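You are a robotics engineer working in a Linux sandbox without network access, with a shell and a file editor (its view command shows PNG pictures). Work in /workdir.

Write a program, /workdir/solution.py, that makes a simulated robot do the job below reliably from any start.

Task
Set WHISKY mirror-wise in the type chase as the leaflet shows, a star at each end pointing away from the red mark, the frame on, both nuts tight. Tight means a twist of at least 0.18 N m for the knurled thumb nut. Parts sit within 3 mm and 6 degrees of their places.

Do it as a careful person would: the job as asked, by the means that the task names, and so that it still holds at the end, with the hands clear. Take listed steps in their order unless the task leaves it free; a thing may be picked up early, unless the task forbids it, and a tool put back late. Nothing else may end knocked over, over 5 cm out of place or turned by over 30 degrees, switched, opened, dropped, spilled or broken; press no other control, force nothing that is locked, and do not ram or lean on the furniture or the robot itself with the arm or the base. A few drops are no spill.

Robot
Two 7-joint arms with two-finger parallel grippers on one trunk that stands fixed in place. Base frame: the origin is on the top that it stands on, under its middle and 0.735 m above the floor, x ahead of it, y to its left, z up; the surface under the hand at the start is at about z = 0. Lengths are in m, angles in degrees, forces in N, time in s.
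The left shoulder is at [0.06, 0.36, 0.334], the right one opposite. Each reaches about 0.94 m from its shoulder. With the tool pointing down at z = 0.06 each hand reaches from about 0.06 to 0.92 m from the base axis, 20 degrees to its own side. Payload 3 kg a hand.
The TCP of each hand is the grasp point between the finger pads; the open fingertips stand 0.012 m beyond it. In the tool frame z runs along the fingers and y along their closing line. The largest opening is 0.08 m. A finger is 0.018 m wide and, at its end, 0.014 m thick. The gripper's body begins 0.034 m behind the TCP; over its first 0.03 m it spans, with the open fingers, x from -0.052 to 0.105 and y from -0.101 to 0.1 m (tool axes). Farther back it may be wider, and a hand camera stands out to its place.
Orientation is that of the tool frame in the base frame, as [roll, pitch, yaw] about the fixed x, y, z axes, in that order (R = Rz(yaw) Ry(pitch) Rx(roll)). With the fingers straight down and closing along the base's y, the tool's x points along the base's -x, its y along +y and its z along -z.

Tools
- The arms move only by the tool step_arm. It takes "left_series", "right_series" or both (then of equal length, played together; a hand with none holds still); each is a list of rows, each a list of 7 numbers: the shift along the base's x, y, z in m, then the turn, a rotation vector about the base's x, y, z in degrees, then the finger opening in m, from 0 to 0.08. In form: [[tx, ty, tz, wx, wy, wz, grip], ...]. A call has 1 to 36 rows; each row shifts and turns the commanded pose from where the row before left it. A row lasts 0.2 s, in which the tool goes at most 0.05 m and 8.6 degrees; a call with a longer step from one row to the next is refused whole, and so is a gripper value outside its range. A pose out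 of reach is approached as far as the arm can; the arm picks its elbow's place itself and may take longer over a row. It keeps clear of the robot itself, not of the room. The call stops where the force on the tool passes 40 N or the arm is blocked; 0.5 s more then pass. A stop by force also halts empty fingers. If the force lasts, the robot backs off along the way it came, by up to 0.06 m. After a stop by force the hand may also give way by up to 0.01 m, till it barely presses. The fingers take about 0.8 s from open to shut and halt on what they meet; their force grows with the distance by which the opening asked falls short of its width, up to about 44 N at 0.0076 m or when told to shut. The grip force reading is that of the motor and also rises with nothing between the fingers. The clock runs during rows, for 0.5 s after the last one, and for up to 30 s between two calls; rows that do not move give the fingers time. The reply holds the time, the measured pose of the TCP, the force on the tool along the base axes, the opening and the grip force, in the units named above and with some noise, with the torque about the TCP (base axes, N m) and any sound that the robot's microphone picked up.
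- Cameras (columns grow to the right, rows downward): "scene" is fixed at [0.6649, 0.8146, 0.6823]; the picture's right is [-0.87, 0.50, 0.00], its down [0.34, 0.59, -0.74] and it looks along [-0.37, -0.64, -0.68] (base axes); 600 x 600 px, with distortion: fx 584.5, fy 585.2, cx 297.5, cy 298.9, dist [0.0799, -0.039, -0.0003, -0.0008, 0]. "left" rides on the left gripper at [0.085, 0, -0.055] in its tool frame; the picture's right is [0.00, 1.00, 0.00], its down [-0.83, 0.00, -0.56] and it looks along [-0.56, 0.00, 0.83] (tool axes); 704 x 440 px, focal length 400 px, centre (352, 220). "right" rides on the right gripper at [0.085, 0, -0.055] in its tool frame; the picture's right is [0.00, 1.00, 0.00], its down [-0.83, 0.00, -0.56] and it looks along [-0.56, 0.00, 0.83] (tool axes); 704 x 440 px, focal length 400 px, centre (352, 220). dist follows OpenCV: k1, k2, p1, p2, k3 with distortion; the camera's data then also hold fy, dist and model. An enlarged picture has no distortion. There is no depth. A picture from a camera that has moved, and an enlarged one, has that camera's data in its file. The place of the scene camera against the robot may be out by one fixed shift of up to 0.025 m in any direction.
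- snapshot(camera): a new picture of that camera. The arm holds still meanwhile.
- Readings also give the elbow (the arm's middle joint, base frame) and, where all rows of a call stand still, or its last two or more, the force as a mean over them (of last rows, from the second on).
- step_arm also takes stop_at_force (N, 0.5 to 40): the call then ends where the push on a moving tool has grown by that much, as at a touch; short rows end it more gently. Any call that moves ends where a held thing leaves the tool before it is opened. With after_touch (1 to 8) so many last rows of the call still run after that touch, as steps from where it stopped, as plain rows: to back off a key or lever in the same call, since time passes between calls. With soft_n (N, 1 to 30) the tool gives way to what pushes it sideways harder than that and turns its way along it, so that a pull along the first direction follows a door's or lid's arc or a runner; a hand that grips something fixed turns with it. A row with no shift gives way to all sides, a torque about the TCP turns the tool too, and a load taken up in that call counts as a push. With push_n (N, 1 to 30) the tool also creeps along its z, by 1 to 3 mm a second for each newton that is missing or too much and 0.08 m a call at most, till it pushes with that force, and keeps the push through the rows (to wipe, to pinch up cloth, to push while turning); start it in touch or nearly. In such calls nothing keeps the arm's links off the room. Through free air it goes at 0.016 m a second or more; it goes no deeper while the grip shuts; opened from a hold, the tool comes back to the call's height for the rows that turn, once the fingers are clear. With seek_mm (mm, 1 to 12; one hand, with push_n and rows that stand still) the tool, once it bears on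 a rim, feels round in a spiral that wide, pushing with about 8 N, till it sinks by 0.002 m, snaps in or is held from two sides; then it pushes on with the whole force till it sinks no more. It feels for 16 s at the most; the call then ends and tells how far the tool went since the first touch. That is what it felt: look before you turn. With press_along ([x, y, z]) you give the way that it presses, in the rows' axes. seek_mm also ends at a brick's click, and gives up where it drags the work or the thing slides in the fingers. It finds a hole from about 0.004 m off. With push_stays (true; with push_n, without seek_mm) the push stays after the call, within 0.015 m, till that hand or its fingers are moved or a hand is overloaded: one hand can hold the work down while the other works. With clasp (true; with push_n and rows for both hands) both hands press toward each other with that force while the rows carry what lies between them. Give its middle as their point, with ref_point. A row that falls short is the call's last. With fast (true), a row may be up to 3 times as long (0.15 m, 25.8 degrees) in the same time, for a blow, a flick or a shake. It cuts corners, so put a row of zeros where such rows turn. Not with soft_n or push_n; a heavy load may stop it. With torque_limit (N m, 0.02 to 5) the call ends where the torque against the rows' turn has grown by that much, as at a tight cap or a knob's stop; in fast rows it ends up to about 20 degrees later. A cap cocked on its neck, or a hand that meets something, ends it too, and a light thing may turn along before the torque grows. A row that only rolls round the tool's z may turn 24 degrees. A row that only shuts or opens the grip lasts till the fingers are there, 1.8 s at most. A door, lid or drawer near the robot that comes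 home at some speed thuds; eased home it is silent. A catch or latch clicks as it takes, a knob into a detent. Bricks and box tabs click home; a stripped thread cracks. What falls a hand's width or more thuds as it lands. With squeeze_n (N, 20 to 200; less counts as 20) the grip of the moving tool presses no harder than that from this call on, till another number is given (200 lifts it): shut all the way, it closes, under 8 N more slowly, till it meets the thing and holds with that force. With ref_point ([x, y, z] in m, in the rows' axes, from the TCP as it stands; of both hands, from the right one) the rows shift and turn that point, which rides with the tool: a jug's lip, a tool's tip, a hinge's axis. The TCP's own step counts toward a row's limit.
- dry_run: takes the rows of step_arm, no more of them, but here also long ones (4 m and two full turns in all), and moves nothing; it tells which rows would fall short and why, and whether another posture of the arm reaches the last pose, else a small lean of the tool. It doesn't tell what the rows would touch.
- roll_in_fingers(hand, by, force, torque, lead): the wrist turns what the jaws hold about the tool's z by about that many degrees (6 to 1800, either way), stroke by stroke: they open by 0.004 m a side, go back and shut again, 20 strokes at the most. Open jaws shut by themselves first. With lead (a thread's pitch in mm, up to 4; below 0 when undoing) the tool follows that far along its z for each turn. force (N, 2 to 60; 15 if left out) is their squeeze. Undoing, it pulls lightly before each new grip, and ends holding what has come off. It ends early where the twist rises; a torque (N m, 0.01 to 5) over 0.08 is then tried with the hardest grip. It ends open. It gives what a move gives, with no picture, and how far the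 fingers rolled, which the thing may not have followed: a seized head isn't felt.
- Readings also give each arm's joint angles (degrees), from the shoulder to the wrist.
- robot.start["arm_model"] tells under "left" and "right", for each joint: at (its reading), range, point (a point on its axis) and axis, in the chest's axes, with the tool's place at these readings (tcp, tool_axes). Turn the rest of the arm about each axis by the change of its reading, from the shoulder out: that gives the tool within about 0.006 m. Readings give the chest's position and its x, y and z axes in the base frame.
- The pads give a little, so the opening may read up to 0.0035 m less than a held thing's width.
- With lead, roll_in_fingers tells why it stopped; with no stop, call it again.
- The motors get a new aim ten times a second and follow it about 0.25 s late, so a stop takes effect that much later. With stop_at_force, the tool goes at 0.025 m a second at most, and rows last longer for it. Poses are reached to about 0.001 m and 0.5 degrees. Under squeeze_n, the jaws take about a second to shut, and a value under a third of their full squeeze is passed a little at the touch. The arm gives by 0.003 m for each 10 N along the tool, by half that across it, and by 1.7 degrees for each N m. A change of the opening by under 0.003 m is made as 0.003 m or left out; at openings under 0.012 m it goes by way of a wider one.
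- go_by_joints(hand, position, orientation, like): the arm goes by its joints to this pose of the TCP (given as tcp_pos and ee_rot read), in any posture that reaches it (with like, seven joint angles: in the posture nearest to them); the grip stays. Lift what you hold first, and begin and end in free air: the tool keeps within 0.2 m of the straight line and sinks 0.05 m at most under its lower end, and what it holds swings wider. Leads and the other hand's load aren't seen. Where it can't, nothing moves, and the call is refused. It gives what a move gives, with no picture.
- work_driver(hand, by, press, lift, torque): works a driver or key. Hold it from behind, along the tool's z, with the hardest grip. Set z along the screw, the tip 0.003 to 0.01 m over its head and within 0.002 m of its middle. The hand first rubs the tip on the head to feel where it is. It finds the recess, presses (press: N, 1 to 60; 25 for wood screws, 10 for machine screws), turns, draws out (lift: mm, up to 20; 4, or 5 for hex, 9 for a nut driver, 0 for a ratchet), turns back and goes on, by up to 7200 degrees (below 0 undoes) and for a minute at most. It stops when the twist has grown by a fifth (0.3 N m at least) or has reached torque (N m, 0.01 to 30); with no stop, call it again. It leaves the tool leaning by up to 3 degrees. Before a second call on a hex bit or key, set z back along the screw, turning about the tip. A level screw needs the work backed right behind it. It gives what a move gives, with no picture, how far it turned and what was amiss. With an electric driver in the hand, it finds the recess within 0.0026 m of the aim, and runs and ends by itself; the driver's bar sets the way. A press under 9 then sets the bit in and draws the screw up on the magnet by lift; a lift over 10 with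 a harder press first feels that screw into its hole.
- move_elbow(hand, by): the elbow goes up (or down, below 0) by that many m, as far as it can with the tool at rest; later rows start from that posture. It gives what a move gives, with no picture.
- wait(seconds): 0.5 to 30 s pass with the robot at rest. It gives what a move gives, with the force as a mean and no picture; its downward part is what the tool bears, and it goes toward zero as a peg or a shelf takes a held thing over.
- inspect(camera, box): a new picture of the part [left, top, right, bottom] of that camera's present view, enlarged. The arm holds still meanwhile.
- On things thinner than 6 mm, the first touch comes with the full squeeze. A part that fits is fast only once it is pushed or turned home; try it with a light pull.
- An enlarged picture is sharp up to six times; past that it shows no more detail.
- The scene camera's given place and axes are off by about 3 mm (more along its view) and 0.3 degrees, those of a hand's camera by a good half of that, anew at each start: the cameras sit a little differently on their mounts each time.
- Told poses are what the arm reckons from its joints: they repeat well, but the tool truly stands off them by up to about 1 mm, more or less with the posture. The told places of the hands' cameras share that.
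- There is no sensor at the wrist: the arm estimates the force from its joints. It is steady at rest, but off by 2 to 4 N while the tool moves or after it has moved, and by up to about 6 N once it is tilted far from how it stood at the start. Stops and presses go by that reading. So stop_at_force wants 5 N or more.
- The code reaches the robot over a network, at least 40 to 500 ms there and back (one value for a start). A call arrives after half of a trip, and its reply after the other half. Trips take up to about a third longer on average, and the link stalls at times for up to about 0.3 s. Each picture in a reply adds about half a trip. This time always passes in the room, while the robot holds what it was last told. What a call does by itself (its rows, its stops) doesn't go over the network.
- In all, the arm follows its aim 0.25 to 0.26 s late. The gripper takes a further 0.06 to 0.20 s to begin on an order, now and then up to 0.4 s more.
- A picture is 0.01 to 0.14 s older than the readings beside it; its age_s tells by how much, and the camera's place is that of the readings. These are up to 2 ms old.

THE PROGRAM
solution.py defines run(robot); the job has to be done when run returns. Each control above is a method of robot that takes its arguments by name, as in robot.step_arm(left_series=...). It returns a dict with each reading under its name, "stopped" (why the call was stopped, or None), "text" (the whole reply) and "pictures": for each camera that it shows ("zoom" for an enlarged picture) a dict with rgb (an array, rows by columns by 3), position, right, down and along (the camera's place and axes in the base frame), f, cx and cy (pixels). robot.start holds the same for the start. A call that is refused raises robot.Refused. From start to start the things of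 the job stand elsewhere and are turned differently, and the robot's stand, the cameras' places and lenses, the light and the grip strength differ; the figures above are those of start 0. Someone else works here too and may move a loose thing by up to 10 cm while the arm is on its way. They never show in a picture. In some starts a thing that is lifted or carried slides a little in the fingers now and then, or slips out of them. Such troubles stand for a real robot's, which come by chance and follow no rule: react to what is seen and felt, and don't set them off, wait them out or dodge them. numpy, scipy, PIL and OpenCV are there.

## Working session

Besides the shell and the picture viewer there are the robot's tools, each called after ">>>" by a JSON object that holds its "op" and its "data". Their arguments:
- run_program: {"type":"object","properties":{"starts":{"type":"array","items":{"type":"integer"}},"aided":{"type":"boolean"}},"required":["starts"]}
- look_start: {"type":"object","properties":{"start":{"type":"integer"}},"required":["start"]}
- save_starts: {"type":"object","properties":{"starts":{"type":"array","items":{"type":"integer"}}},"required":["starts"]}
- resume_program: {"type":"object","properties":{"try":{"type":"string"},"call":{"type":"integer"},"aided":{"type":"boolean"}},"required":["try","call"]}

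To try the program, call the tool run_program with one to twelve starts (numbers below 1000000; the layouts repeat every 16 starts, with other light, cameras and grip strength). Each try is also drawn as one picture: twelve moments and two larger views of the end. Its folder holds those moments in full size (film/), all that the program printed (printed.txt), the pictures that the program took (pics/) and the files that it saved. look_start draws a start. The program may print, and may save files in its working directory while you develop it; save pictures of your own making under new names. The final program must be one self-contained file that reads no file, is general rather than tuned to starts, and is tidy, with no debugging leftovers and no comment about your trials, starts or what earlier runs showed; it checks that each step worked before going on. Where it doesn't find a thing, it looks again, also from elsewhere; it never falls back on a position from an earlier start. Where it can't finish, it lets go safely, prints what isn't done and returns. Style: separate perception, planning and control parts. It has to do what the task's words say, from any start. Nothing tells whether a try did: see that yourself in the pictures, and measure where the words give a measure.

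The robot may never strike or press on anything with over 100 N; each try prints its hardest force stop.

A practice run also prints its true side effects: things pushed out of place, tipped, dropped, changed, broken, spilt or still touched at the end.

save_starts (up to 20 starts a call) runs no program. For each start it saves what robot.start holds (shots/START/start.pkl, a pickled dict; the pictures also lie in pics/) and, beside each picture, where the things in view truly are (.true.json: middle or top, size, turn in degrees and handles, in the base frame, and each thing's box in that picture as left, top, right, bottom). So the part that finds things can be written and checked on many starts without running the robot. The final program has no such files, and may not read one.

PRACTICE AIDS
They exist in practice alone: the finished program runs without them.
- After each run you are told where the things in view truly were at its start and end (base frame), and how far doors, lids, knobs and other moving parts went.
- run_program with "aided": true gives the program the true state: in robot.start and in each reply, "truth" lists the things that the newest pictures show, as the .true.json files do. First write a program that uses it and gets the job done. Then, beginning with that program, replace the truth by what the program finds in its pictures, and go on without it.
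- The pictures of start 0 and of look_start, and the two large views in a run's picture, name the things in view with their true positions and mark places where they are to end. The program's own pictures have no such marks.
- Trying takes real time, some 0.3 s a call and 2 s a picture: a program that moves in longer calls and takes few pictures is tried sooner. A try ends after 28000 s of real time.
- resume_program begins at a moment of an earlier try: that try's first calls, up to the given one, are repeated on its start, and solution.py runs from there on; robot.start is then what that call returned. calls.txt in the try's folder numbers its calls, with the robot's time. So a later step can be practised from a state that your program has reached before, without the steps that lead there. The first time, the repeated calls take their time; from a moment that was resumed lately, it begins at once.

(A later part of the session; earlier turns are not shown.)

View /workdir/tmp/m0.png

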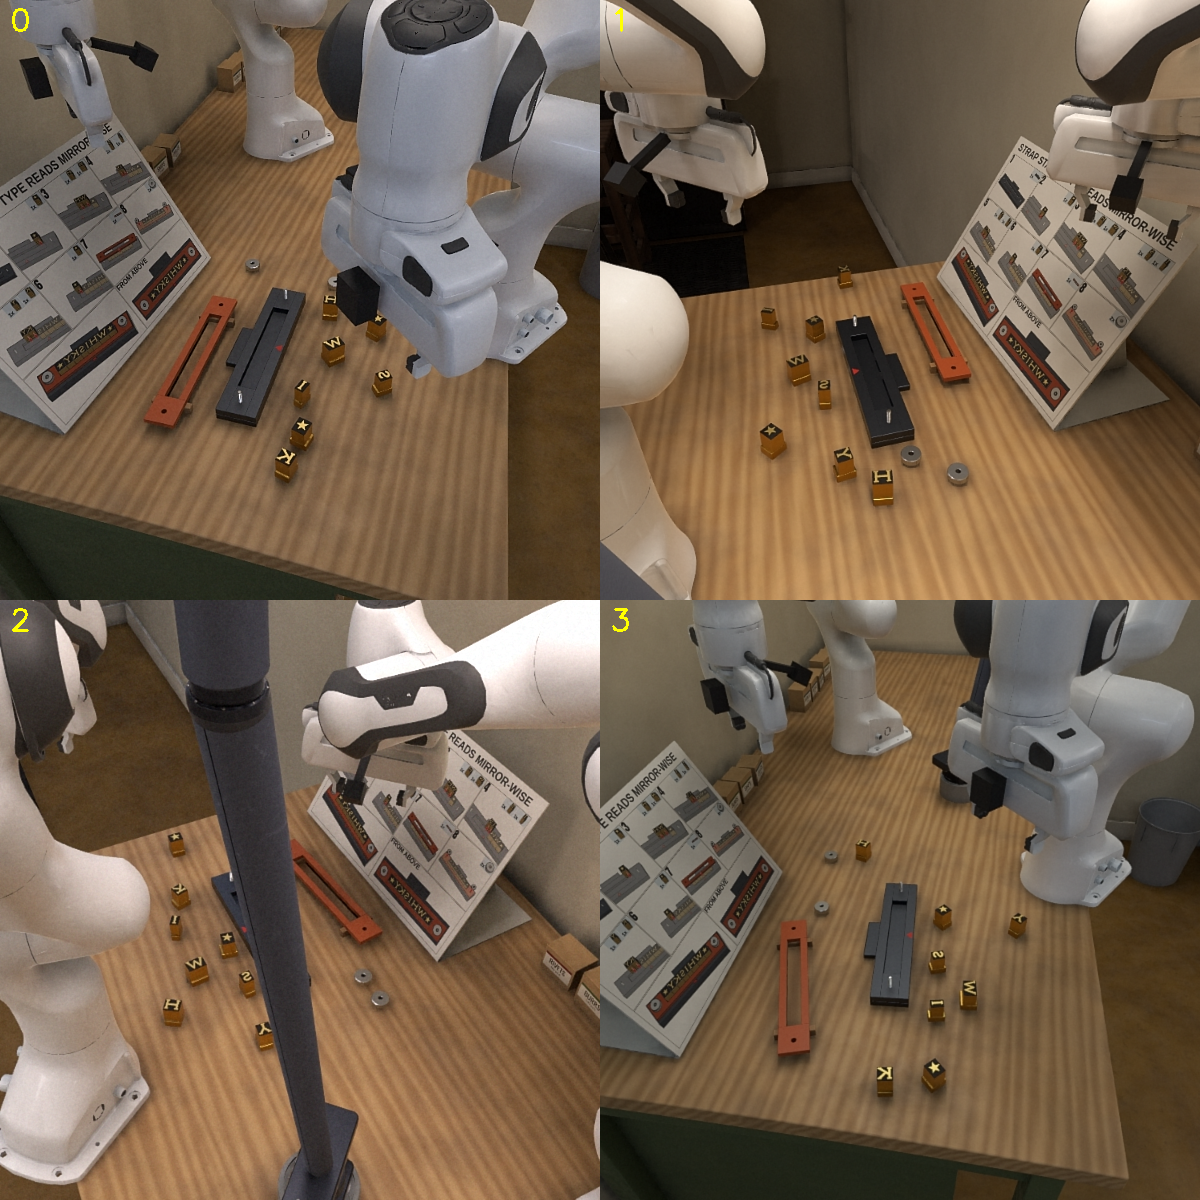

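>>> {"op": "look_start", "data": {"start": 1}}

```text
clock: 0.0
left_tcp_pos: [0.3591, 0.4796, 0.2906]
left_ee_rot: [180.0, 0.0, 180.0]
left_force: [0.0, 0.0, 0.0]
left_torque: [0.0, 0.0, 0.0]
left_width: 0.0799
left_gripper_force: 0.0
left_joint angles: [-25.7, -39.2, 4.1, 161.1, 3.0, 58.0, -24.2]
left_elbow: [-0.0602, 0.2959, 0.6309]
right_tcp_pos: [0.5476, 0.0018, 0.3051]
right_ee_rot: [-180.0, -0.1, -179.9]
right_force: [0.0, 0.0, 0.0]
right_torque: [0.0, 0.0, 0.0]
right_width: 0.0799
right_gripper_force: 0.1
right_joint angles: [31.5, 11.5, 5.4, 107.7, -1.2, 60.9, 37.4]
right_elbow: [0.1789, -0.278, 0.6269]
chest position: [0.0, -0.0001, 0.334]
chest axes: [[1.0, 0.0004, 0.0], [-0.0004, 1.0, 0.0], [0.0, 0.0, 1.0]]
pictures: runs/002_start1/pics/000_scene.png, runs/002_start1/pics/000_right.png, runs/002_start1/pics/000_left.png
```

View /workdir/tmp/m1.png

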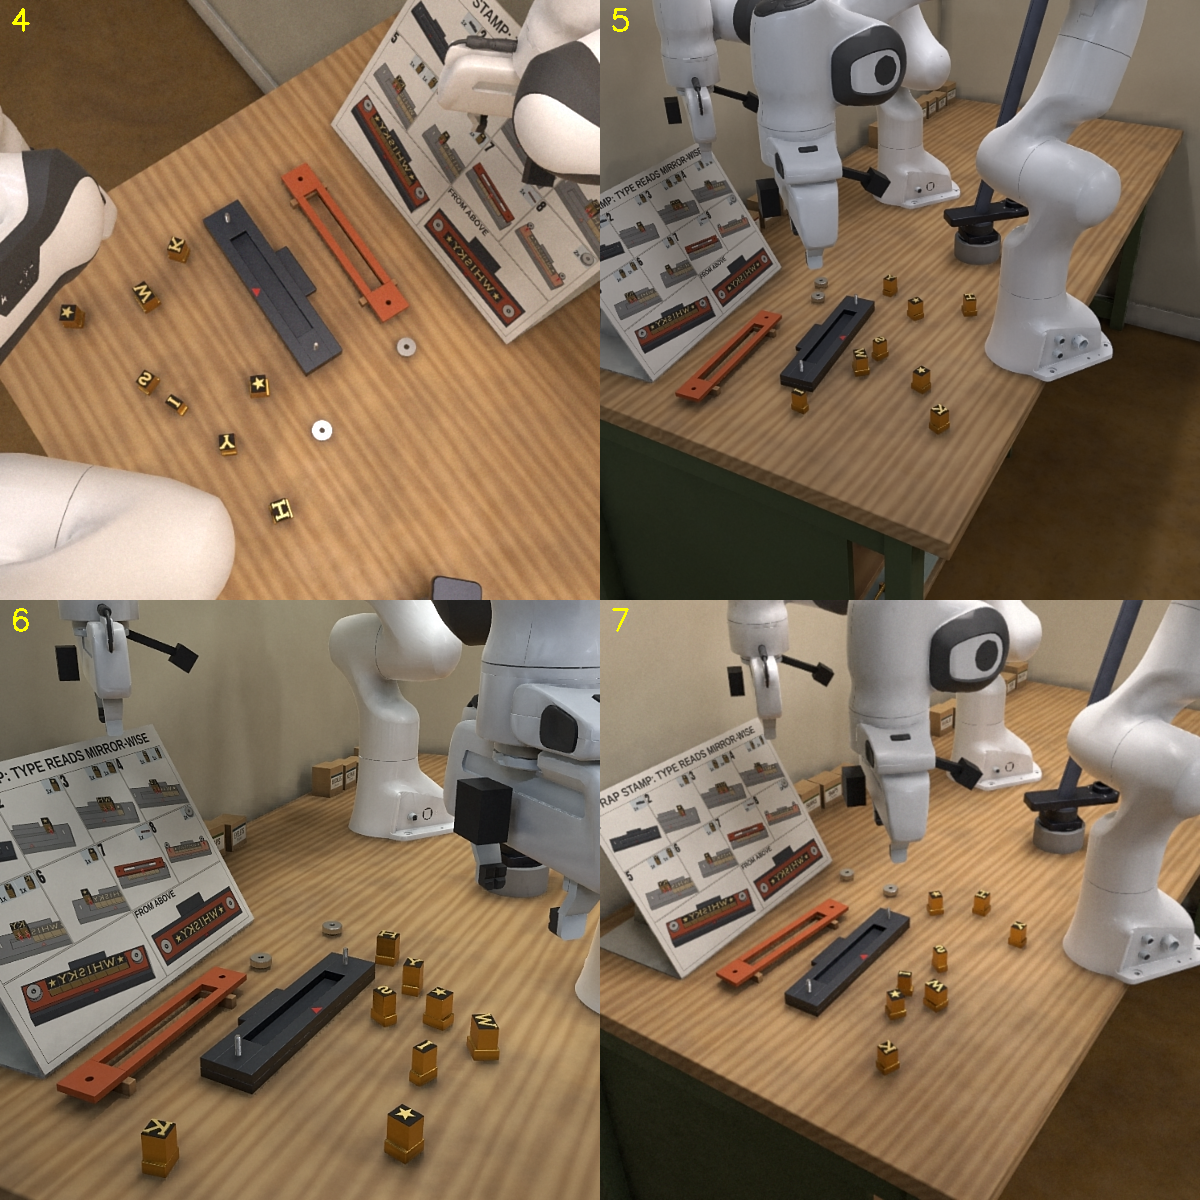

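View /workdir/tmp/m2.png

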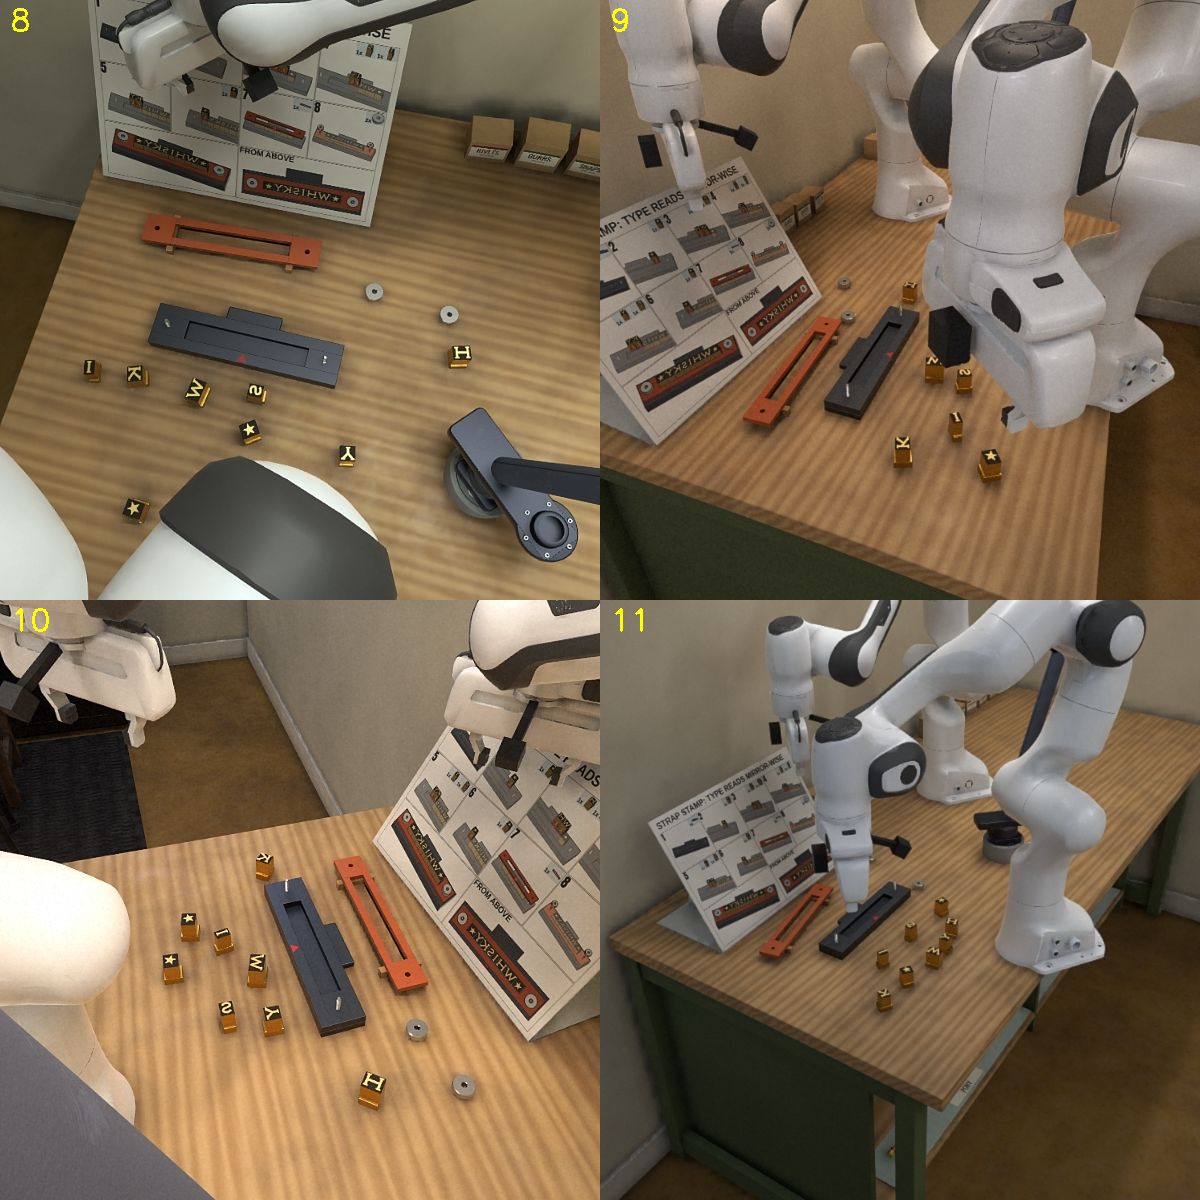

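View /workdir/tmp/m3.png

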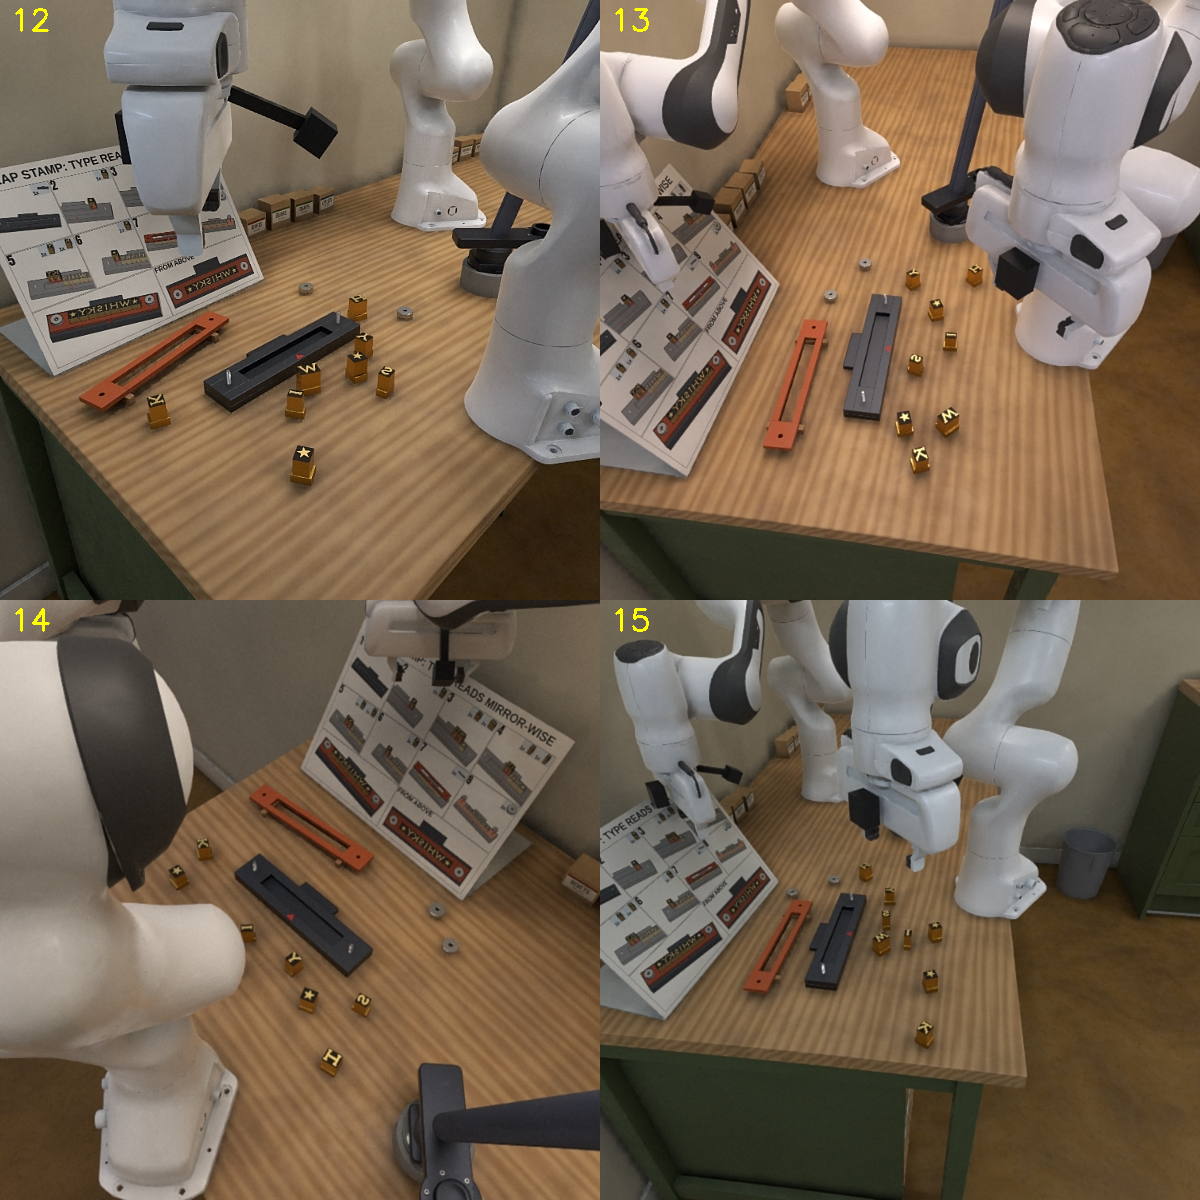

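View /workdir/runs/002_start1/pics/000_scene.png

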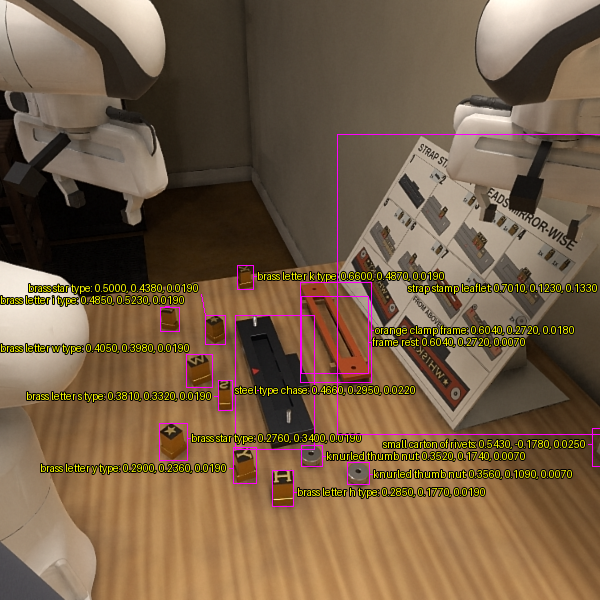

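```bash
cd /workdir; cat > solution.py <<'E'
import numpy as np, pickle
from scipy.spatial.transform import Rotation as Rot

def Rof(rpy): return Rot.from_euler('xyz', rpy, degrees=True).as_matrix()
def down(yaw, tilt=0):
    # tool -x points along yaw; tilt about tool y
    return Rot.from_euler('z',yaw,degrees=True).as_matrix() @ Rof([180,0,180]) @ Rot.from_euler('y',tilt,degrees=True).as_matrix()
def run(robot):
    st=dict(robot.start)
    def move(hand,p,R,g=0.08):
        p0=np.array(st[hand+'_tcp_pos']); R0=Rof(st[hand+'_ee_rot'])
        w=Rot.from_matrix(R@R0.T).as_rotvec(degrees=True); d=np.array(p)-p0
        n=int(max(np.linalg.norm(d)/0.04,np.linalg.norm(w)/8))+1
        r=robot.step_arm(**{hand+'_series':[list(d/n)+list(w/n)+[g]]*n})
        st.update(r); print(r['text'], list(r.get('pictures',{}).keys()))
        return r
    T={t['name']:t for t in st['truth']['things']} if isinstance(st['truth'],dict) else {t['name']:t for t in st['truth']}
    print(st['truth'])
    saved={}
    def snap(name,box=None):
        r=robot.snapshot(camera='left') if box is None else robot.inspect(camera='left',box=box)
        saved[name]=r['pictures']
    def look(cam,yaw,tilt):
        R=down(yaw,tilt)
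        move('left',np.array(cam)-R@np.array([0.085,0,-0.055]),R)
    move('right',[0.4,-0.25,0.40],down(0))
    c=np.array(T['steel type chase']['centre'])
    look([0.38,0.27,0.33],-45,-15)
    snap('leaf')
    for i,b in enumerate([[0,0,352,220],[352,0,704,220],[0,220,352,440],[352,220,704,440]]): snap('leaf%d'%i,b)
    look([c[0],c[1],0.28],-45,34)
    snap('top')
    for i,b in enumerate([[130,130,370,280],[330,130,570,280]]): snap('top%d'%i,b)
    look([c[0]-0.09,c[1]+0.09,0.18],-45,0)
    snap('obl')
    pickle.dump(saved,open('saved.pkl','wb'))
E
```

```text
(no output)
```

>>> {"op": "run_program", "data": {"starts": [0], "aided": true}}

```text
start 0: the program ran to its end; ended at 9 s after 13 calls; force stops 0; side effects: none; picture: runs/003_start0/film.png
truly, at the start (base frame, m): steel type chase middle [0.4, 0.236, 0.022], turned -135.0 degrees; brass star type middle [0.216, 0.296, 0.019], turned -71.0 degrees; brass letter k type middle [0.464, 0.443, 0.019], turned 121.0 degrees; brass letter s type middle [0.276, 0.395, 0.019], turned -97.0 degrees; brass letter i type middle [0.388, 0.353, 0.019], turned -64.0 degrees; brass letter h type middle [0.256, 0.22, 0.019], turned 142.0 degrees; brass letter w type middle [0.305, 0.305, 0.019], turned 180.0 degrees; brass star type middle [0.423, 0.412, 0.019], turned -149.0 degrees; orange clamp frame middle [0.493, 0.205, 0.018], turned -135.0 degrees; knurled thumb nut middle [0.314, 0.041, 0.007], turned -155.0 degrees; knurled thumb nut middle [0.209, 0.161, 0.007], turned 80.0 degrees; strap stamp leaflet middle [0.595, 0.035, 0.133], turned -142.0 degrees; frame rest middle [0.493, 0.205, 0.007], turned -135.0 degrees
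truly, at the end (base frame, m): steel type chase middle [0.4, 0.236, 0.022], turned -135.0 degrees; brass star type middle [0.216, 0.296, 0.019], turned -71.0 degrees; brass letter y type middle [0.117, 0.186, 0.019], turned 133.0 degrees; brass letter k type middle [0.464, 0.443, 0.019], turned 121.0 degrees; brass letter s type middle [0.276, 0.395, 0.019], turned -97.0 degrees; brass letter i type middle [0.388, 0.353, 0.019], turned -64.0 degrees; brass letter h type middle [0.256, 0.22, 0.019], turned 142.0 degrees; brass letter w type middle [0.305, 0.305, 0.019], turned 180.0 degrees; brass star type middle [0.423, 0.412, 0.019], turned -149.0 degrees; orange clamp frame middle [0.493, 0.205, 0.018], turned -135.0 degrees; knurled thumb nut middle [0.314, 0.041, 0.007], turned -155.0 degrees; knurled thumb nut middle [0.209, 0.161, 0.007], turned 80.0 degrees; frame rest middle [0.493, 0.205, 0.007], turned -135.0 degrees; strap stamp leaflet middle [0.595, 0.035, 0.133], turned -142.0 degrees; small carton of burrs middle [0.417, -0.304, 0.033], turned -136.0 degrees; small carton of rivets middle [0.472, -0.249, 0.025], turned -131.0 degrees
1, -6.2, 143.5, -3.7, 73.3, 21.7]
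right_elbow: [-0.05, -0.4221, 0.6348]
right joints allow a turn about the tool's z of: [160.0, -290.0]
chest position: [-0.0001, -0.0001, 0.3339]
chest axes: [[1.0, -0.0001, 0.0], [0.0001, 1.0, 0.0], [0.0, 0.0, 1.0]] []
clock: 4.6
left_tcp_pos: [0.4482, 0.2018, 0.2993]
left_ee_rot: [179.9, 14.6, 134.9]
left_force: [-1.0, 0.2, -0.1]
left_torque: [-0.16, -0.16, 0.06]
left_width: 0.0801
left_gripper_force: 0.2
left_joint angles: [6.3, -27.0, 14.9, 154.2, 19.9, 40.2, -38.6]
left_elbow: [-0.0152, 0.347, 0.652]
right_tcp_pos: [0.3993, -0.25, 0.3993]
right_ee_rot: [180.0, 0.1, 179.8]
right_force: [1.0, 1.2, 1.0]
right_torque: [-0.08, 0.31, 0.11]
right_width: 0.0801
right_gripper_force: 0.2
right_joint angles: [25.4, -37.0, -6.1, 143.3, -3.8, 73.5, 21.8]
right_elbow: [-0.049, -0.421, 0.636]
left joints allow a turn about the tool's z of: [230.0, -190.0]
chest position: [-0.0001, -0.0001, 0.3339]
chest axes: [[1.0, 0.0, 0.0], [0.0, 1.0, 0.0], [0.0, 0.0, 1.0]] []
clock: 7.2
left_tcp_pos: [0.4281, 0.2085, 0.1867]
left_ee_rot: [179.4, -33.5, 135.5]
left_force: [0.0, -0.9, 0.5]
left_torque: [0.1, 0.03, 0.04]
left_width: 0.0801
left_gripper_force: 0.0
left_joint angles: [0.1, 6.8, 27.1, 132.4, -13.2, 74.4, -9.4]
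left_elbow: [0.1698, 0.3219, 0.6391]
right_tcp_pos: [0.3993, -0.25, 0.3993]
right_ee_rot: [180.0, 0.1, 179.8]
right_force: [0.6, 1.5, 1.1]
right_torque: [-0.12, 0.3, 0.08]
right_width: 0.0801
right_gripper_force: 0.0
right_joint angles: [25.4, -37.1, -6.1, 143.3, -3.8, 73.5, 21.8]
right_elbow: [-0.049, -0.421, 0.636]
left joints allow a turn about the tool's z of: [200.0, -130.0]
chest position: [-0.0001, -0.0001, 0.3339]
chest axes: [[1.0, 0.0, 0.0], [0.0, 1.0, 0.0], [0.0, 0.0, 1.0]] []
clock: 9.2
left_tcp_pos: [0.37, 0.2658, 0.1249]
left_ee_rot: [-179.9, 0.1, 134.8]
left_force: [0.4, -0.4, 1.0]
left_torque: [0.07, 0.1, -0.04]
left_width: 0.0801
left_gripper_force: 0.0
left_joint angles: [1.2, -11.6, 18.6, 169.7, 10.5, 21.5, -35.5]
left_elbow: [0.0728, 0.3329, 0.6589]
right_tcp_pos: [0.3992, -0.2499, 0.3993]
right_ee_rot: [179.9, 0.1, 179.8]
right_force: [1.3, 0.7, 1.1]
right_torque: [-0.05, 0.37, 0.13]
right_width: 0.0801
right_gripper_force: 0.2
right_joint angles: [25.4, -37.0, -6.1, 143.3, -3.8, 73.5, 21.8]
right_elbow: [-0.049, -0.4219, 0.6358]
left joints allow a turn about the tool's z of: [190.0, -190.0]
chest position: [-0.0002, -0.0001, 0.3339]
chest axes: [[1.0, 0.0002, 0.0], [-0.0002, 1.0, 0.0], [0.0, 0.0, 1.0]] []
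```

```bash
cd /workdir; ls -R runs/003_start0; cat runs/003_start0/calls.txt; head -c 1500 runs/003_start0/printed.txt; cat runs/003_start0/pics/00[12]*.json
```

```text
runs/003_start0:
calls.txt
film
film.png
pics
printed.txt
saved.pkl
solution.py

runs/003_start0/film:
00_0s.png
01_0s.png
02_0s.png
03_5s.png
04_5s.png
05_5s.png
06_5s.png
07_5s.png
08_5s.png
09_9s.png
10_9s.png
11_9s.png

runs/003_start0/pics:
000_left.json
000_left.png
000_right.json
000_right.png
000_scene.json
000_scene.png
003_left.json
003_left.png
004_zoom.json
004_zoom.png
005_zoom.json
005_zoom.png
006_zoom.json
006_zoom.png
008_zoom.json
008_zoom.png
010_left.json
010_left.png
011_zoom.json
011_zoom.png
012_zoom.json
012_zoom.png
014_left.json
014_left.png
1 2.4 s step_arm
2 4.6 s step_arm
3 4.7 s snapshot
4 4.8 s inspect
5 4.9 s inspect
6 5.1 s inspect
7 5.2 s inspect
8 7.2 s step_arm
9 7.3 s snapshot
10 7.5 s inspect
11 7.6 s inspect
12 9.2 s step_arm
13 9.3 s snapshot
[{'name': 'steel type chase', 'centre': [0.4, 0.236, 0.022], 'size': [0.27, 0.082, 0.043], 'yaw': -135.0, 'tilt': 0, 'foot_top_z': [0.0, 0.043]}, {'name': 'brass star type', 'centre': [0.216, 0.296, 0.019], 'size': [0.023, 0.026, 0.038], 'yaw': -71.0, 'tilt': 0, 'foot_top_z': [0.0, 0.038]}, {'name': 'brass letter k type', 'centre': [0.464, 0.443, 0.019], 'size': [0.022, 0.026, 0.038], 'yaw': 121.0, 'tilt': 0, 'foot_top_z': [0.0, 0.038]}, {'name': 'brass letter s type', 'centre': [0.276, 0.395, 0.019], 'size': [0.017, 0.026, 0.038], 'yaw': -97.0, 'tilt': 0, 'foot_top_z': [0.0, 0.038]}, {'name': 'brass letter i type', 'centre': [0.388, 0.353, 0.019], 'size': [0.014, 0.026, 0.038], 'yaw': -64.0, 'tilt': 0, 'foot_top_z': [0.0, 0.038]}, {'name': 'brass letter h type', 'centre': [0.256, 0.22, 0.019], 'size': [0.024, 0.026, 0.038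], 'yaw': 142.0, 'tilt': 0, 'foot_top_z': [0.0, 0.038]}, {'name': 'brass letter w type', 'centre': [0.305, 0.305, 0.019], 'size': [0.029, 0.026, 0.038], 'yaw': 180.0, 'tilt': 0, 'foot_top_z': [0.0, 0.038]}, {'name': 'brass star type', 'centre': [0.423, 0.412, 0.019], 'size': [0.023, 0.026, 0.038], 'yaw': -149.0, 'tilt': 0, 'foot_top_z': [0.0, 0.038]}, {'name': 'orange clamp frame', 'centre': [0.493, 0.205, 0.018], 'size': [0.264, 0.044, 0.008], 'yaw': -135.0, 'tilt': 0, 'foot_top_z': [0.014, 0.022]}, {'name': 'knurled thumb nut', 'centre': [0.314, 0.041, 0.007], 'size': [0.027, 0.027, 0.013], 'yaw': -155.0, 'tilt': 0, 'foot_top_z': [0.0, 0.013]}, {'name': 'kcat: 'runs/003_start0/pics/00[12]*.json': No such file or directory
```

```bash
cd /workdir; python3 -c "
import pickle,cv2,numpy as np
s=pickle.load(open('runs/003_start0/saved.pkl','rb'))
for k,v in s.items():
    for c,p in v.items(): print(k,c,p['rgb'].shape,{a:b for a,b in p.items() if a!='rgb'})
g=lambda k:list(s[k].values())[0]['rgb'][:,:,::-1]
a=np.vstack([np.hstack([g('leaf0'),g('leaf1')]),np.hstack([g('leaf2'),g('leaf3')])])
cv2.imwrite('tmp/leaf.png',a[::-1,::-1])
cv2.imwrite('tmp/top.png',np.hstack([g('top0'),g('top1')])[::-1,::-1])
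cv2.imwrite('tmp/top_all.png',np.hstack([g('top'),g('obl')])[::-1,::-1])
"
```

```text
leaf left (440, 704, 3) {'position': array([0.3804, 0.27  , 0.3301]), 'right': array([ 0.7083,  0.7059, -0.0011]), 'down': array([ 0.4644, -0.4649,  0.7538]), 'along': array([ 0.5317, -0.5344, -0.6571]), 'f': 399.7, 'cx': 352.0, 'cy': 220.0, 'age_s': 0.098}
leaf0 zoom (440, 704, 3) {'position': array([0.3804, 0.2701, 0.3299]), 'right': array([ 0.7081,  0.7061, -0.0018]), 'down': array([ 0.4643, -0.4637,  0.7547]), 'along': array([ 0.5321, -0.5352, -0.6561]), 'f': 799.3, 'cx': 704.0, 'cy': 440.0, 'age_s': 0.094}
leaf1 zoom (440, 704, 3) {'position': array([0.3805, 0.2702, 0.3299]), 'right': array([ 0.708 ,  0.7062, -0.0021]), 'down': array([ 0.4641, -0.4631,  0.7552]), 'along': array([ 0.5324, -0.5356, -0.6555]), 'f': 799.3, 'cx': 0.0, 'cy': 440.0, 'age_s': 0.068}
leaf2 zoom (440, 704, 3) {'position': array([0.3803, 0.2703, 0.3299]), 'right': array([ 0.708 ,  0.7062, -0.0019]), 'down': array([ 0.4638, -0.4629,  0.7554]), 'along': array([ 0.5326, -0.5356, -0.6553]), 'f': 799.3, 'cx': 704.0, 'cy': 0.0, 'age_s': 0.097}
leaf3 zoom (440, 704, 3) {'position': array([0.3803, 0.2703, 0.3299]), 'right': array([ 0.7079,  0.7063, -0.0019]), 'down': array([ 0.4638, -0.4628,  0.7555]), 'along': array([ 0.5327, -0.5357, -0.6552]), 'f': 799.3, 'cx': 0.0, 'cy': 0.0, 'age_s': 0.094}
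top left (440, 704, 3) {'position': array([0.3988, 0.2367, 0.2788]), 'right': array([0.7053, 0.7089, 0.006 ]), 'down': array([ 0.7088, -0.7053,  0.0121]), 'along': array([ 0.0127, -0.0042, -0.9999]), 'f': 399.7, 'cx': 352.0, 'cy': 220.0, 'age_s': 0.08}
top0 zoom (440, 704, 3) {'position': array([0.3988, 0.2368, 0.2788]), 'right': array([0.7052, 0.709 , 0.0057]), 'down': array([ 0.7089, -0.7052,  0.0126]), 'along': array([ 0.013 , -0.0048, -0.9999]), 'f': 1172.3, 'cx': 651.2, 'cy': 264.0, 'age_s': 0.077}
top1 zoom (440, 704, 3) {'position': array([0.3988, 0.2369, 0.2788]), 'right': array([0.7051, 0.7091, 0.0057]), 'down': array([ 0.709 , -0.7051,  0.0131]), 'along': array([ 0.0132, -0.0052, -0.9999]), 'f': 1172.3, 'cx': 64.5, 'cy': 264.0, 'age_s': 0.083}
obl left (440, 704, 3) {'position': array([0.31  , 0.3266, 0.1791]), 'right': array([ 0.7091,  0.7051, -0.0037]), 'down': array([ 0.5835, -0.584 ,  0.5643]), 'along': array([ 0.3957, -0.4023, -0.8255]), 'f': 399.7, 'cx': 352.0, 'cy': 220.0, 'age_s': 0.069}
```

View /workdir/tmp/leaf.png

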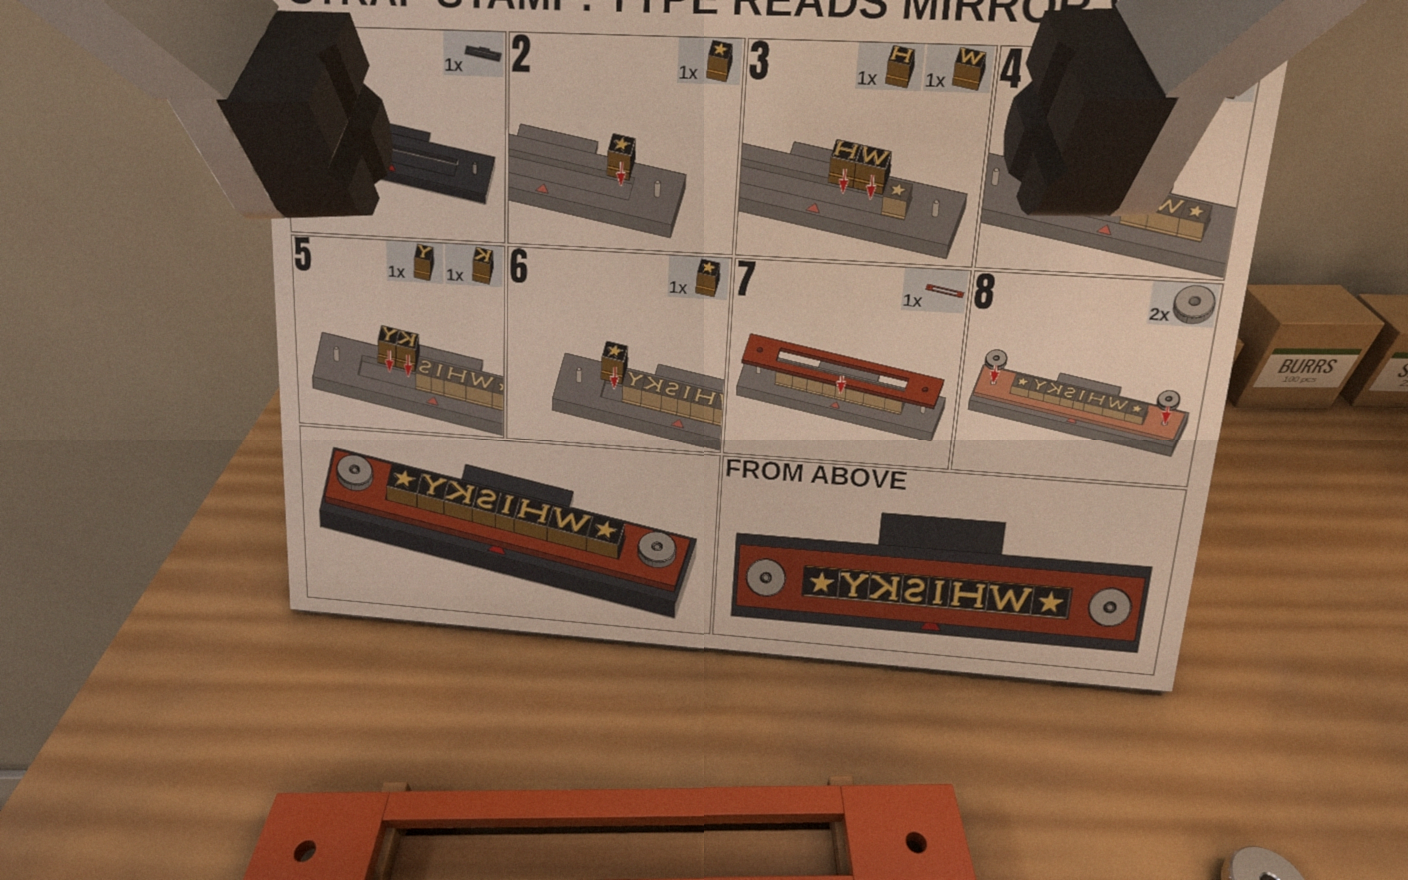

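View /workdir/tmp/top_all.png

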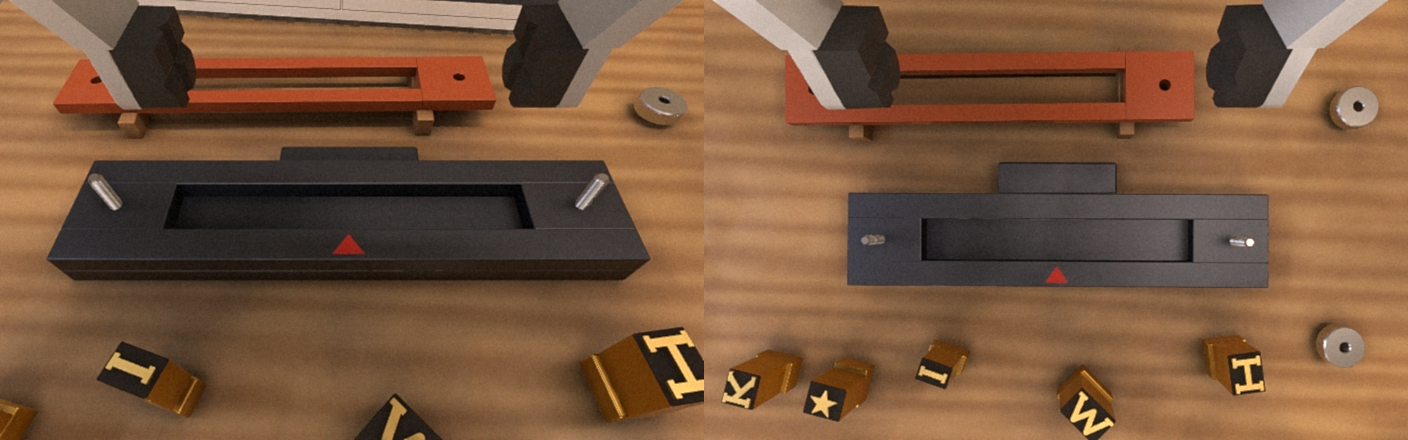

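View /workdir/tmp/top.png

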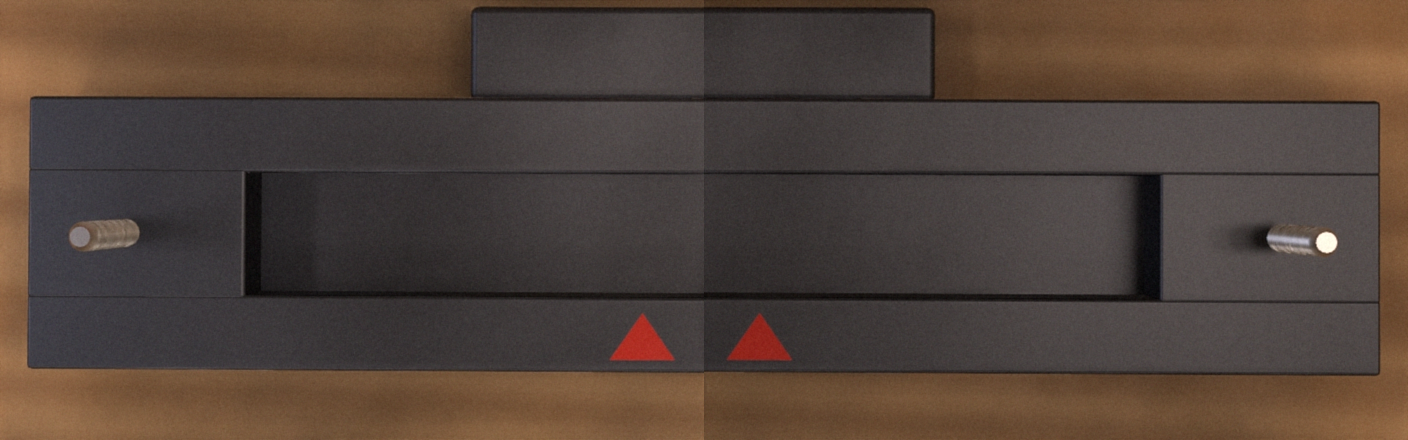

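```bash
cd /workdir
cat > solution.py <<'E'
import numpy as np, pickle
from scipy.spatial.transform import Rotation as Rot

def Rof(rpy): return Rot.from_euler('xyz', rpy, degrees=True).as_matrix()
def down(yaw, tilt=0):
    return Rot.from_euler('z',yaw,degrees=True).as_matrix() @ Rof([180,0,180]) @ Rot.from_euler('y',tilt,degrees=True).as_matrix()
def run(robot):
    st=dict(robot.start)
    def rows(hand,p,R,g=0.08):
        p0=np.array(st[hand+'_tcp_pos']); R0=Rof(st[hand+'_ee_rot'])
        w=Rot.from_matrix(R@R0.T).as_rotvec(degrees=True); d=np.array(p)-p0
        n=int(max(np.linalg.norm(d)/0.04,np.linalg.norm(w)/8))+1
        return [list(d/n)+list(w/n)+[g]]*n
    def move(hand,p,R,g=0.08):
        r=robot.step_arm(**{hand+'_series':rows(hand,p,R,g)})
        st.update(r)
        st.update(robot.wait(seconds=1.0))
        print(np.round(p,4), st[hand+'_tcp_pos'], st[hand+'_ee_rot'], st[hand+'_joint angles'], r['stopped'])
        return r
    T={t['name']:t for t in st['truth']}
    saved=[]
    def snap(name,pt=None,half=0.03):
        if pt is None:
            r=robot.snapshot(camera='left'); snap.last=r['pictures']['left']
        else:
            p=snap.last; d=np.array(pt)-p['position']; z=d@p['along']
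            u=352+p['f']*(d@p['right'])/z; v=220+p['f']*(d@p['down'])/z; h=max(p['f']*half/z,36.7)
            u=np.clip(u,1.6*h,704-1.6*h); v=np.clip(v,h,440-h)
            r=robot.inspect(camera='left',box=[u-1.6*h,v-h,u+1.6*h,v+h])
        saved.append(dict(name=name,pic=list(r['pictures'].values())[0],tcp=st['left_tcp_pos'],rot=st['left_ee_rot'],q=st['left_joint angles']))
    def look(pt,dist,yaw,tilt):
        R=down(yaw,tilt)
        cam=np.array(pt)-dist*(R@np.array([-0.56,0,0.83]))
        move('left',cam-R@np.array([0.085,0,-0.055]),R)
    move('right',[0.35,-0.3,0.40],down(0))
    r=robot.dry_run(left_series=[[-0.17,-0.2,-0.25,0,0,0,0.08]]); print(r.keys(), r['text'])
    r=robot.dry_run(left_series=[[0.05,-0.2,-0.1,0,0,0,0.08]]); print(r['text'])
    r=robot.dry_run(left_series=[[0.05,-0.2,-0.1,0,0,0,0.08],[0,0,0,0,0,170,0.08],[0,0,0,0,0,100,0.08]]); print(r['text'])
    c=np.array(T['steel type chase']['centre']); a=np.radians(T['steel type chase']['yaw']); ex=np.array([np.cos(a),np.sin(a),0])
    f=np.array(T['orange clamp frame']['centre'])
    k=np.array(T['brass letter k type']['centre']); s=np.array([0.423,0.412,0.019]); i=np.array(T['brass letter i type']['centre'])
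    for n,(yaw,tilt,dist) in enumerate([(-45,0,0.22),(-45,30,0.24),(0,15,0.25),(45,10,0.25),(-90,10,0.25),(-135,0,0.25)]):
        look((c+f)/2,dist,yaw,tilt)
        snap('v%d'%n)
        for j,pt in enumerate([c-0.1*ex,c+0.1*ex,f-0.1*ex,f+0.1*ex]): snap('v%d_%d'%(n,j),pt,0.035)
    move('left',[0.45,0.4,0.2],down(-45))
    for n,(yaw,tilt,dist) in enumerate([(-45,0,0.17),(31,-15,0.19),(121,-15,0.19),(31,30,0.17),(-59,-15,0.19),(-149,-15,0.19)]):
        look((k+s)/2,dist,yaw,tilt)
        snap('t%d'%n)
        for j,pt in enumerate([k,s]): snap('t%d_%d'%(n,j),pt,0.03)
    move('left',[0.45,0.3,0.2],down(-90))
    nut=np.array([0.314,0.041,0.007])
    for n,(yaw,tilt,dist) in enumerate([(-90,-10,0.15),(-45,30,0.15)]):
        look(nut,dist,yaw,tilt)
        snap('n%d'%n); snap('n%d_0'%n,nut,0.018)
    pickle.dump(saved,open('saved.pkl','wb'))
E
```

```text
(no output)
```

>>> {"op": "run_program", "data": {"starts": [0], "aided": true}}

```text
start 0: the program ran to its end; ended at 79 s after 89 calls; force stops 0; side effects: none; picture: runs/004_start0/film.png
truly, at the start (base frame, m): steel type chase middle [0.4, 0.236, 0.022], turned -135.0 degrees; brass star type middle [0.216, 0.296, 0.019], turned -71.0 degrees; brass letter k type middle [0.464, 0.443, 0.019], turned 121.0 degrees; brass letter s type middle [0.276, 0.395, 0.019], turned -97.0 degrees; brass letter i type middle [0.388, 0.353, 0.019], turned -64.0 degrees; brass letter h type middle [0.256, 0.22, 0.019], turned 142.0 degrees; brass letter w type middle [0.305, 0.305, 0.019], turned 180.0 degrees; brass star type middle [0.423, 0.412, 0.019], turned -149.0 degrees; orange clamp frame middle [0.493, 0.205, 0.018], turned -135.0 degrees; knurled thumb nut middle [0.314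, 0.041, 0.007], turned -155.0 degrees; knurled thumb nut middle [0.209, 0.161, 0.007], turned 80.0 degrees; strap stamp leaflet middle [0.595, 0.035, 0.133], turned -142.0 degrees; frame rest middle [0.493, 0.205, 0.007], turned -135.0 degrees
truly, at the end (base frame, m): steel type chase middle [0.4, 0.236, 0.022], turned -135.0 degrees; brass star type middle [0.216, 0.296, 0.019], turned -71.0 degrees; brass letter y type middle [0.117, 0.186, 0.019], turned 133.0 degrees; brass letter k type middle [0.464, 0.443, 0.019], turned 121.0 degrees; brass letter s type middle [0.276, 0.395, 0.019], turned -97.0 degrees; brass letter i type middle [0.388, 0.353, 0.019], turned -64.0 degrees; brass letter h type middle [0.256, 0.22, 0.019], turned 142.0 degrees; brass letter w type middle [0.305, 0.305, 0.019], turned 180.0 degrees; brass star type middle [0.423, 0.412, 0.019], turned -149.0 degrees; orange clamp frame middle [0.493, 0.205, 0.018], turned -135.0 degrees; knurled thumb nut middle [0.314, 0.041, 0.007], turned -155.0 degrees; knurled thumb nut middle [0.209, 0.161, 0.007], turned 80.0 degrees; strap stamp leaflet middle [0.595, 0.035, 0.133], turned -142.0 degrees; frame rest middle [0.493, 0.205, 0.007], turned -135.0 degrees; small carton of rivets middle [0.472, -0.249, 0.025], turned -131.0 degrees; small carton of burrs middle [0.417, -0.304, 0.033], turned -136.0 degrees
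 [0.3498, -0.2996, 0.3991] [179.9, 0.1, 179.9] [22.8, -49.7, -8.4, 150.7, -6.5, 78.6, 18.7] None
dict_keys(['stopped', 'text', 'left hand would fall short', 'truth', 'pictures']) left hand would fall short: row 1 (row 1: the arm would meet the robot's body; short by 0.198 m and 0.0 degrees; no clear posture reaches the last pose from here; it does with the tool turned by [0.0, 30.0, 0.0] degrees about the base axes)
every row is in reach
left hand would fall short: row 2, 3 (row 2: joint 2, 7 at its end (1 is at the shoulder); short by 0.001 m and 4.0 degrees; another posture of the arm reaches the last pose)
[0.4195 0.2475 0.1476] [0.4195, 0.247, 0.1476] [-180.0, 0.0, 135.0] [0.0, -8.0, 18.6, 160.3, 5.5, 27.4, -31.5] None
[0.4672 0.1998 0.1696] [0.4669, 0.2004, 0.17] [180.0, -30.0, 135.2] [2.3, 12.3, 23.4, 127.5, -14.8, 70.8, -9.9] None
[0.4328 0.2205 0.1815] [0.433, 0.2204, 0.1818] [179.9, -15.0, 179.8] [-1.2, -3.9, 20.2, 145.5, 7.6, 52.7, 13.2] None
[0.4269 0.2009 0.1797] [0.4273, 0.2008, 0.1799] [-180.0, -9.9, -134.9] [-0.9, -8.3, 22.6, 152.2, 18.8, 41.0, 51.6] None
[0.4465 0.2482 0.1797] [0.4455, 0.248, 0.1793] [-179.6, -9.9, 89.9] [3.7, -8.0, 15.2, 152.8, -11.5, 39.1, -62.2] None
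[0.4854 0.2594 0.1725] [0.4856, 0.2597, 0.1726] [179.9, -0.1, 45.0] [6.2, -2.7, 7.1, 149.1, 0.5, 33.5, -122.1] None
[0.45 0.4  0.2 ] [0.4492, 0.4008, 0.2009] [179.9, 0.0, 134.9] [-13.6, -14.4, 8.1, 156.4, 3.2, 37.7, -53.4] None
[0.4363 0.4347 0.1051] [0.4366, 0.4341, 0.1048] [179.9, 0.0, 134.9] [-16.4, 1.7, 5.2, 159.2, -0.6, 19.0, -55.8] None
[0.403  0.4032 0.1127] [0.402, 0.4038, 0.1132] [-179.7, 14.8, -148.8] [-51.3, -4.8, 34.3, 169.1, -54.8, 0.8, 69.0] None
[0.4678 0.387  0.1127] [0.4691, 0.3864, 0.1131] [179.9, 15.0, -59.2] [72.3, 16.8, -68.8, 149.3, 6.1, 33.3, 118.7] None
[0.4728 0.4451 0.0987] [0.4727, 0.4446, 0.0983] [179.9, -29.9, -148.9] [23.8, 23.0, -38.1, 130.4, 24.0, 63.6, -1.6] None
[0.4192 0.468  0.1127] [0.4188, 0.4686, 0.1133] [179.9, 14.8, 121.0] [16.9, -1.2, -33.7, 160.1, 39.4, 21.7, -112.6] None
[0.484  0.4518 0.1127] [0.4839, 0.4515, 0.1116] [180.0, 15.3, 30.9] [18.2, 12.9, -30.8, 139.4, 15.9, 45.3, -174.6] None
[0.45 0.3  0.2 ] [0.4499, 0.3005, 0.2009] [179.9, -0.2, 90.0] [24.2, -14.2, -16.3, 155.8, -6.8, 38.0, -76.3] None
[0.314  0.0521 0.0756] [0.3146, 0.0524, 0.0758] [180.0, 10.2, 90.0] [48.1, 9.9, 7.9, 157.1, 43.2, 6.4, -76.9] None
[0.3392 0.0158 0.0667] [0.3394, 0.0153, 0.0673] [179.7, -30.0, 135.3] [69.6, 26.9, -19.2, 124.8, 12.5, 60.5, -4.0] None
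```

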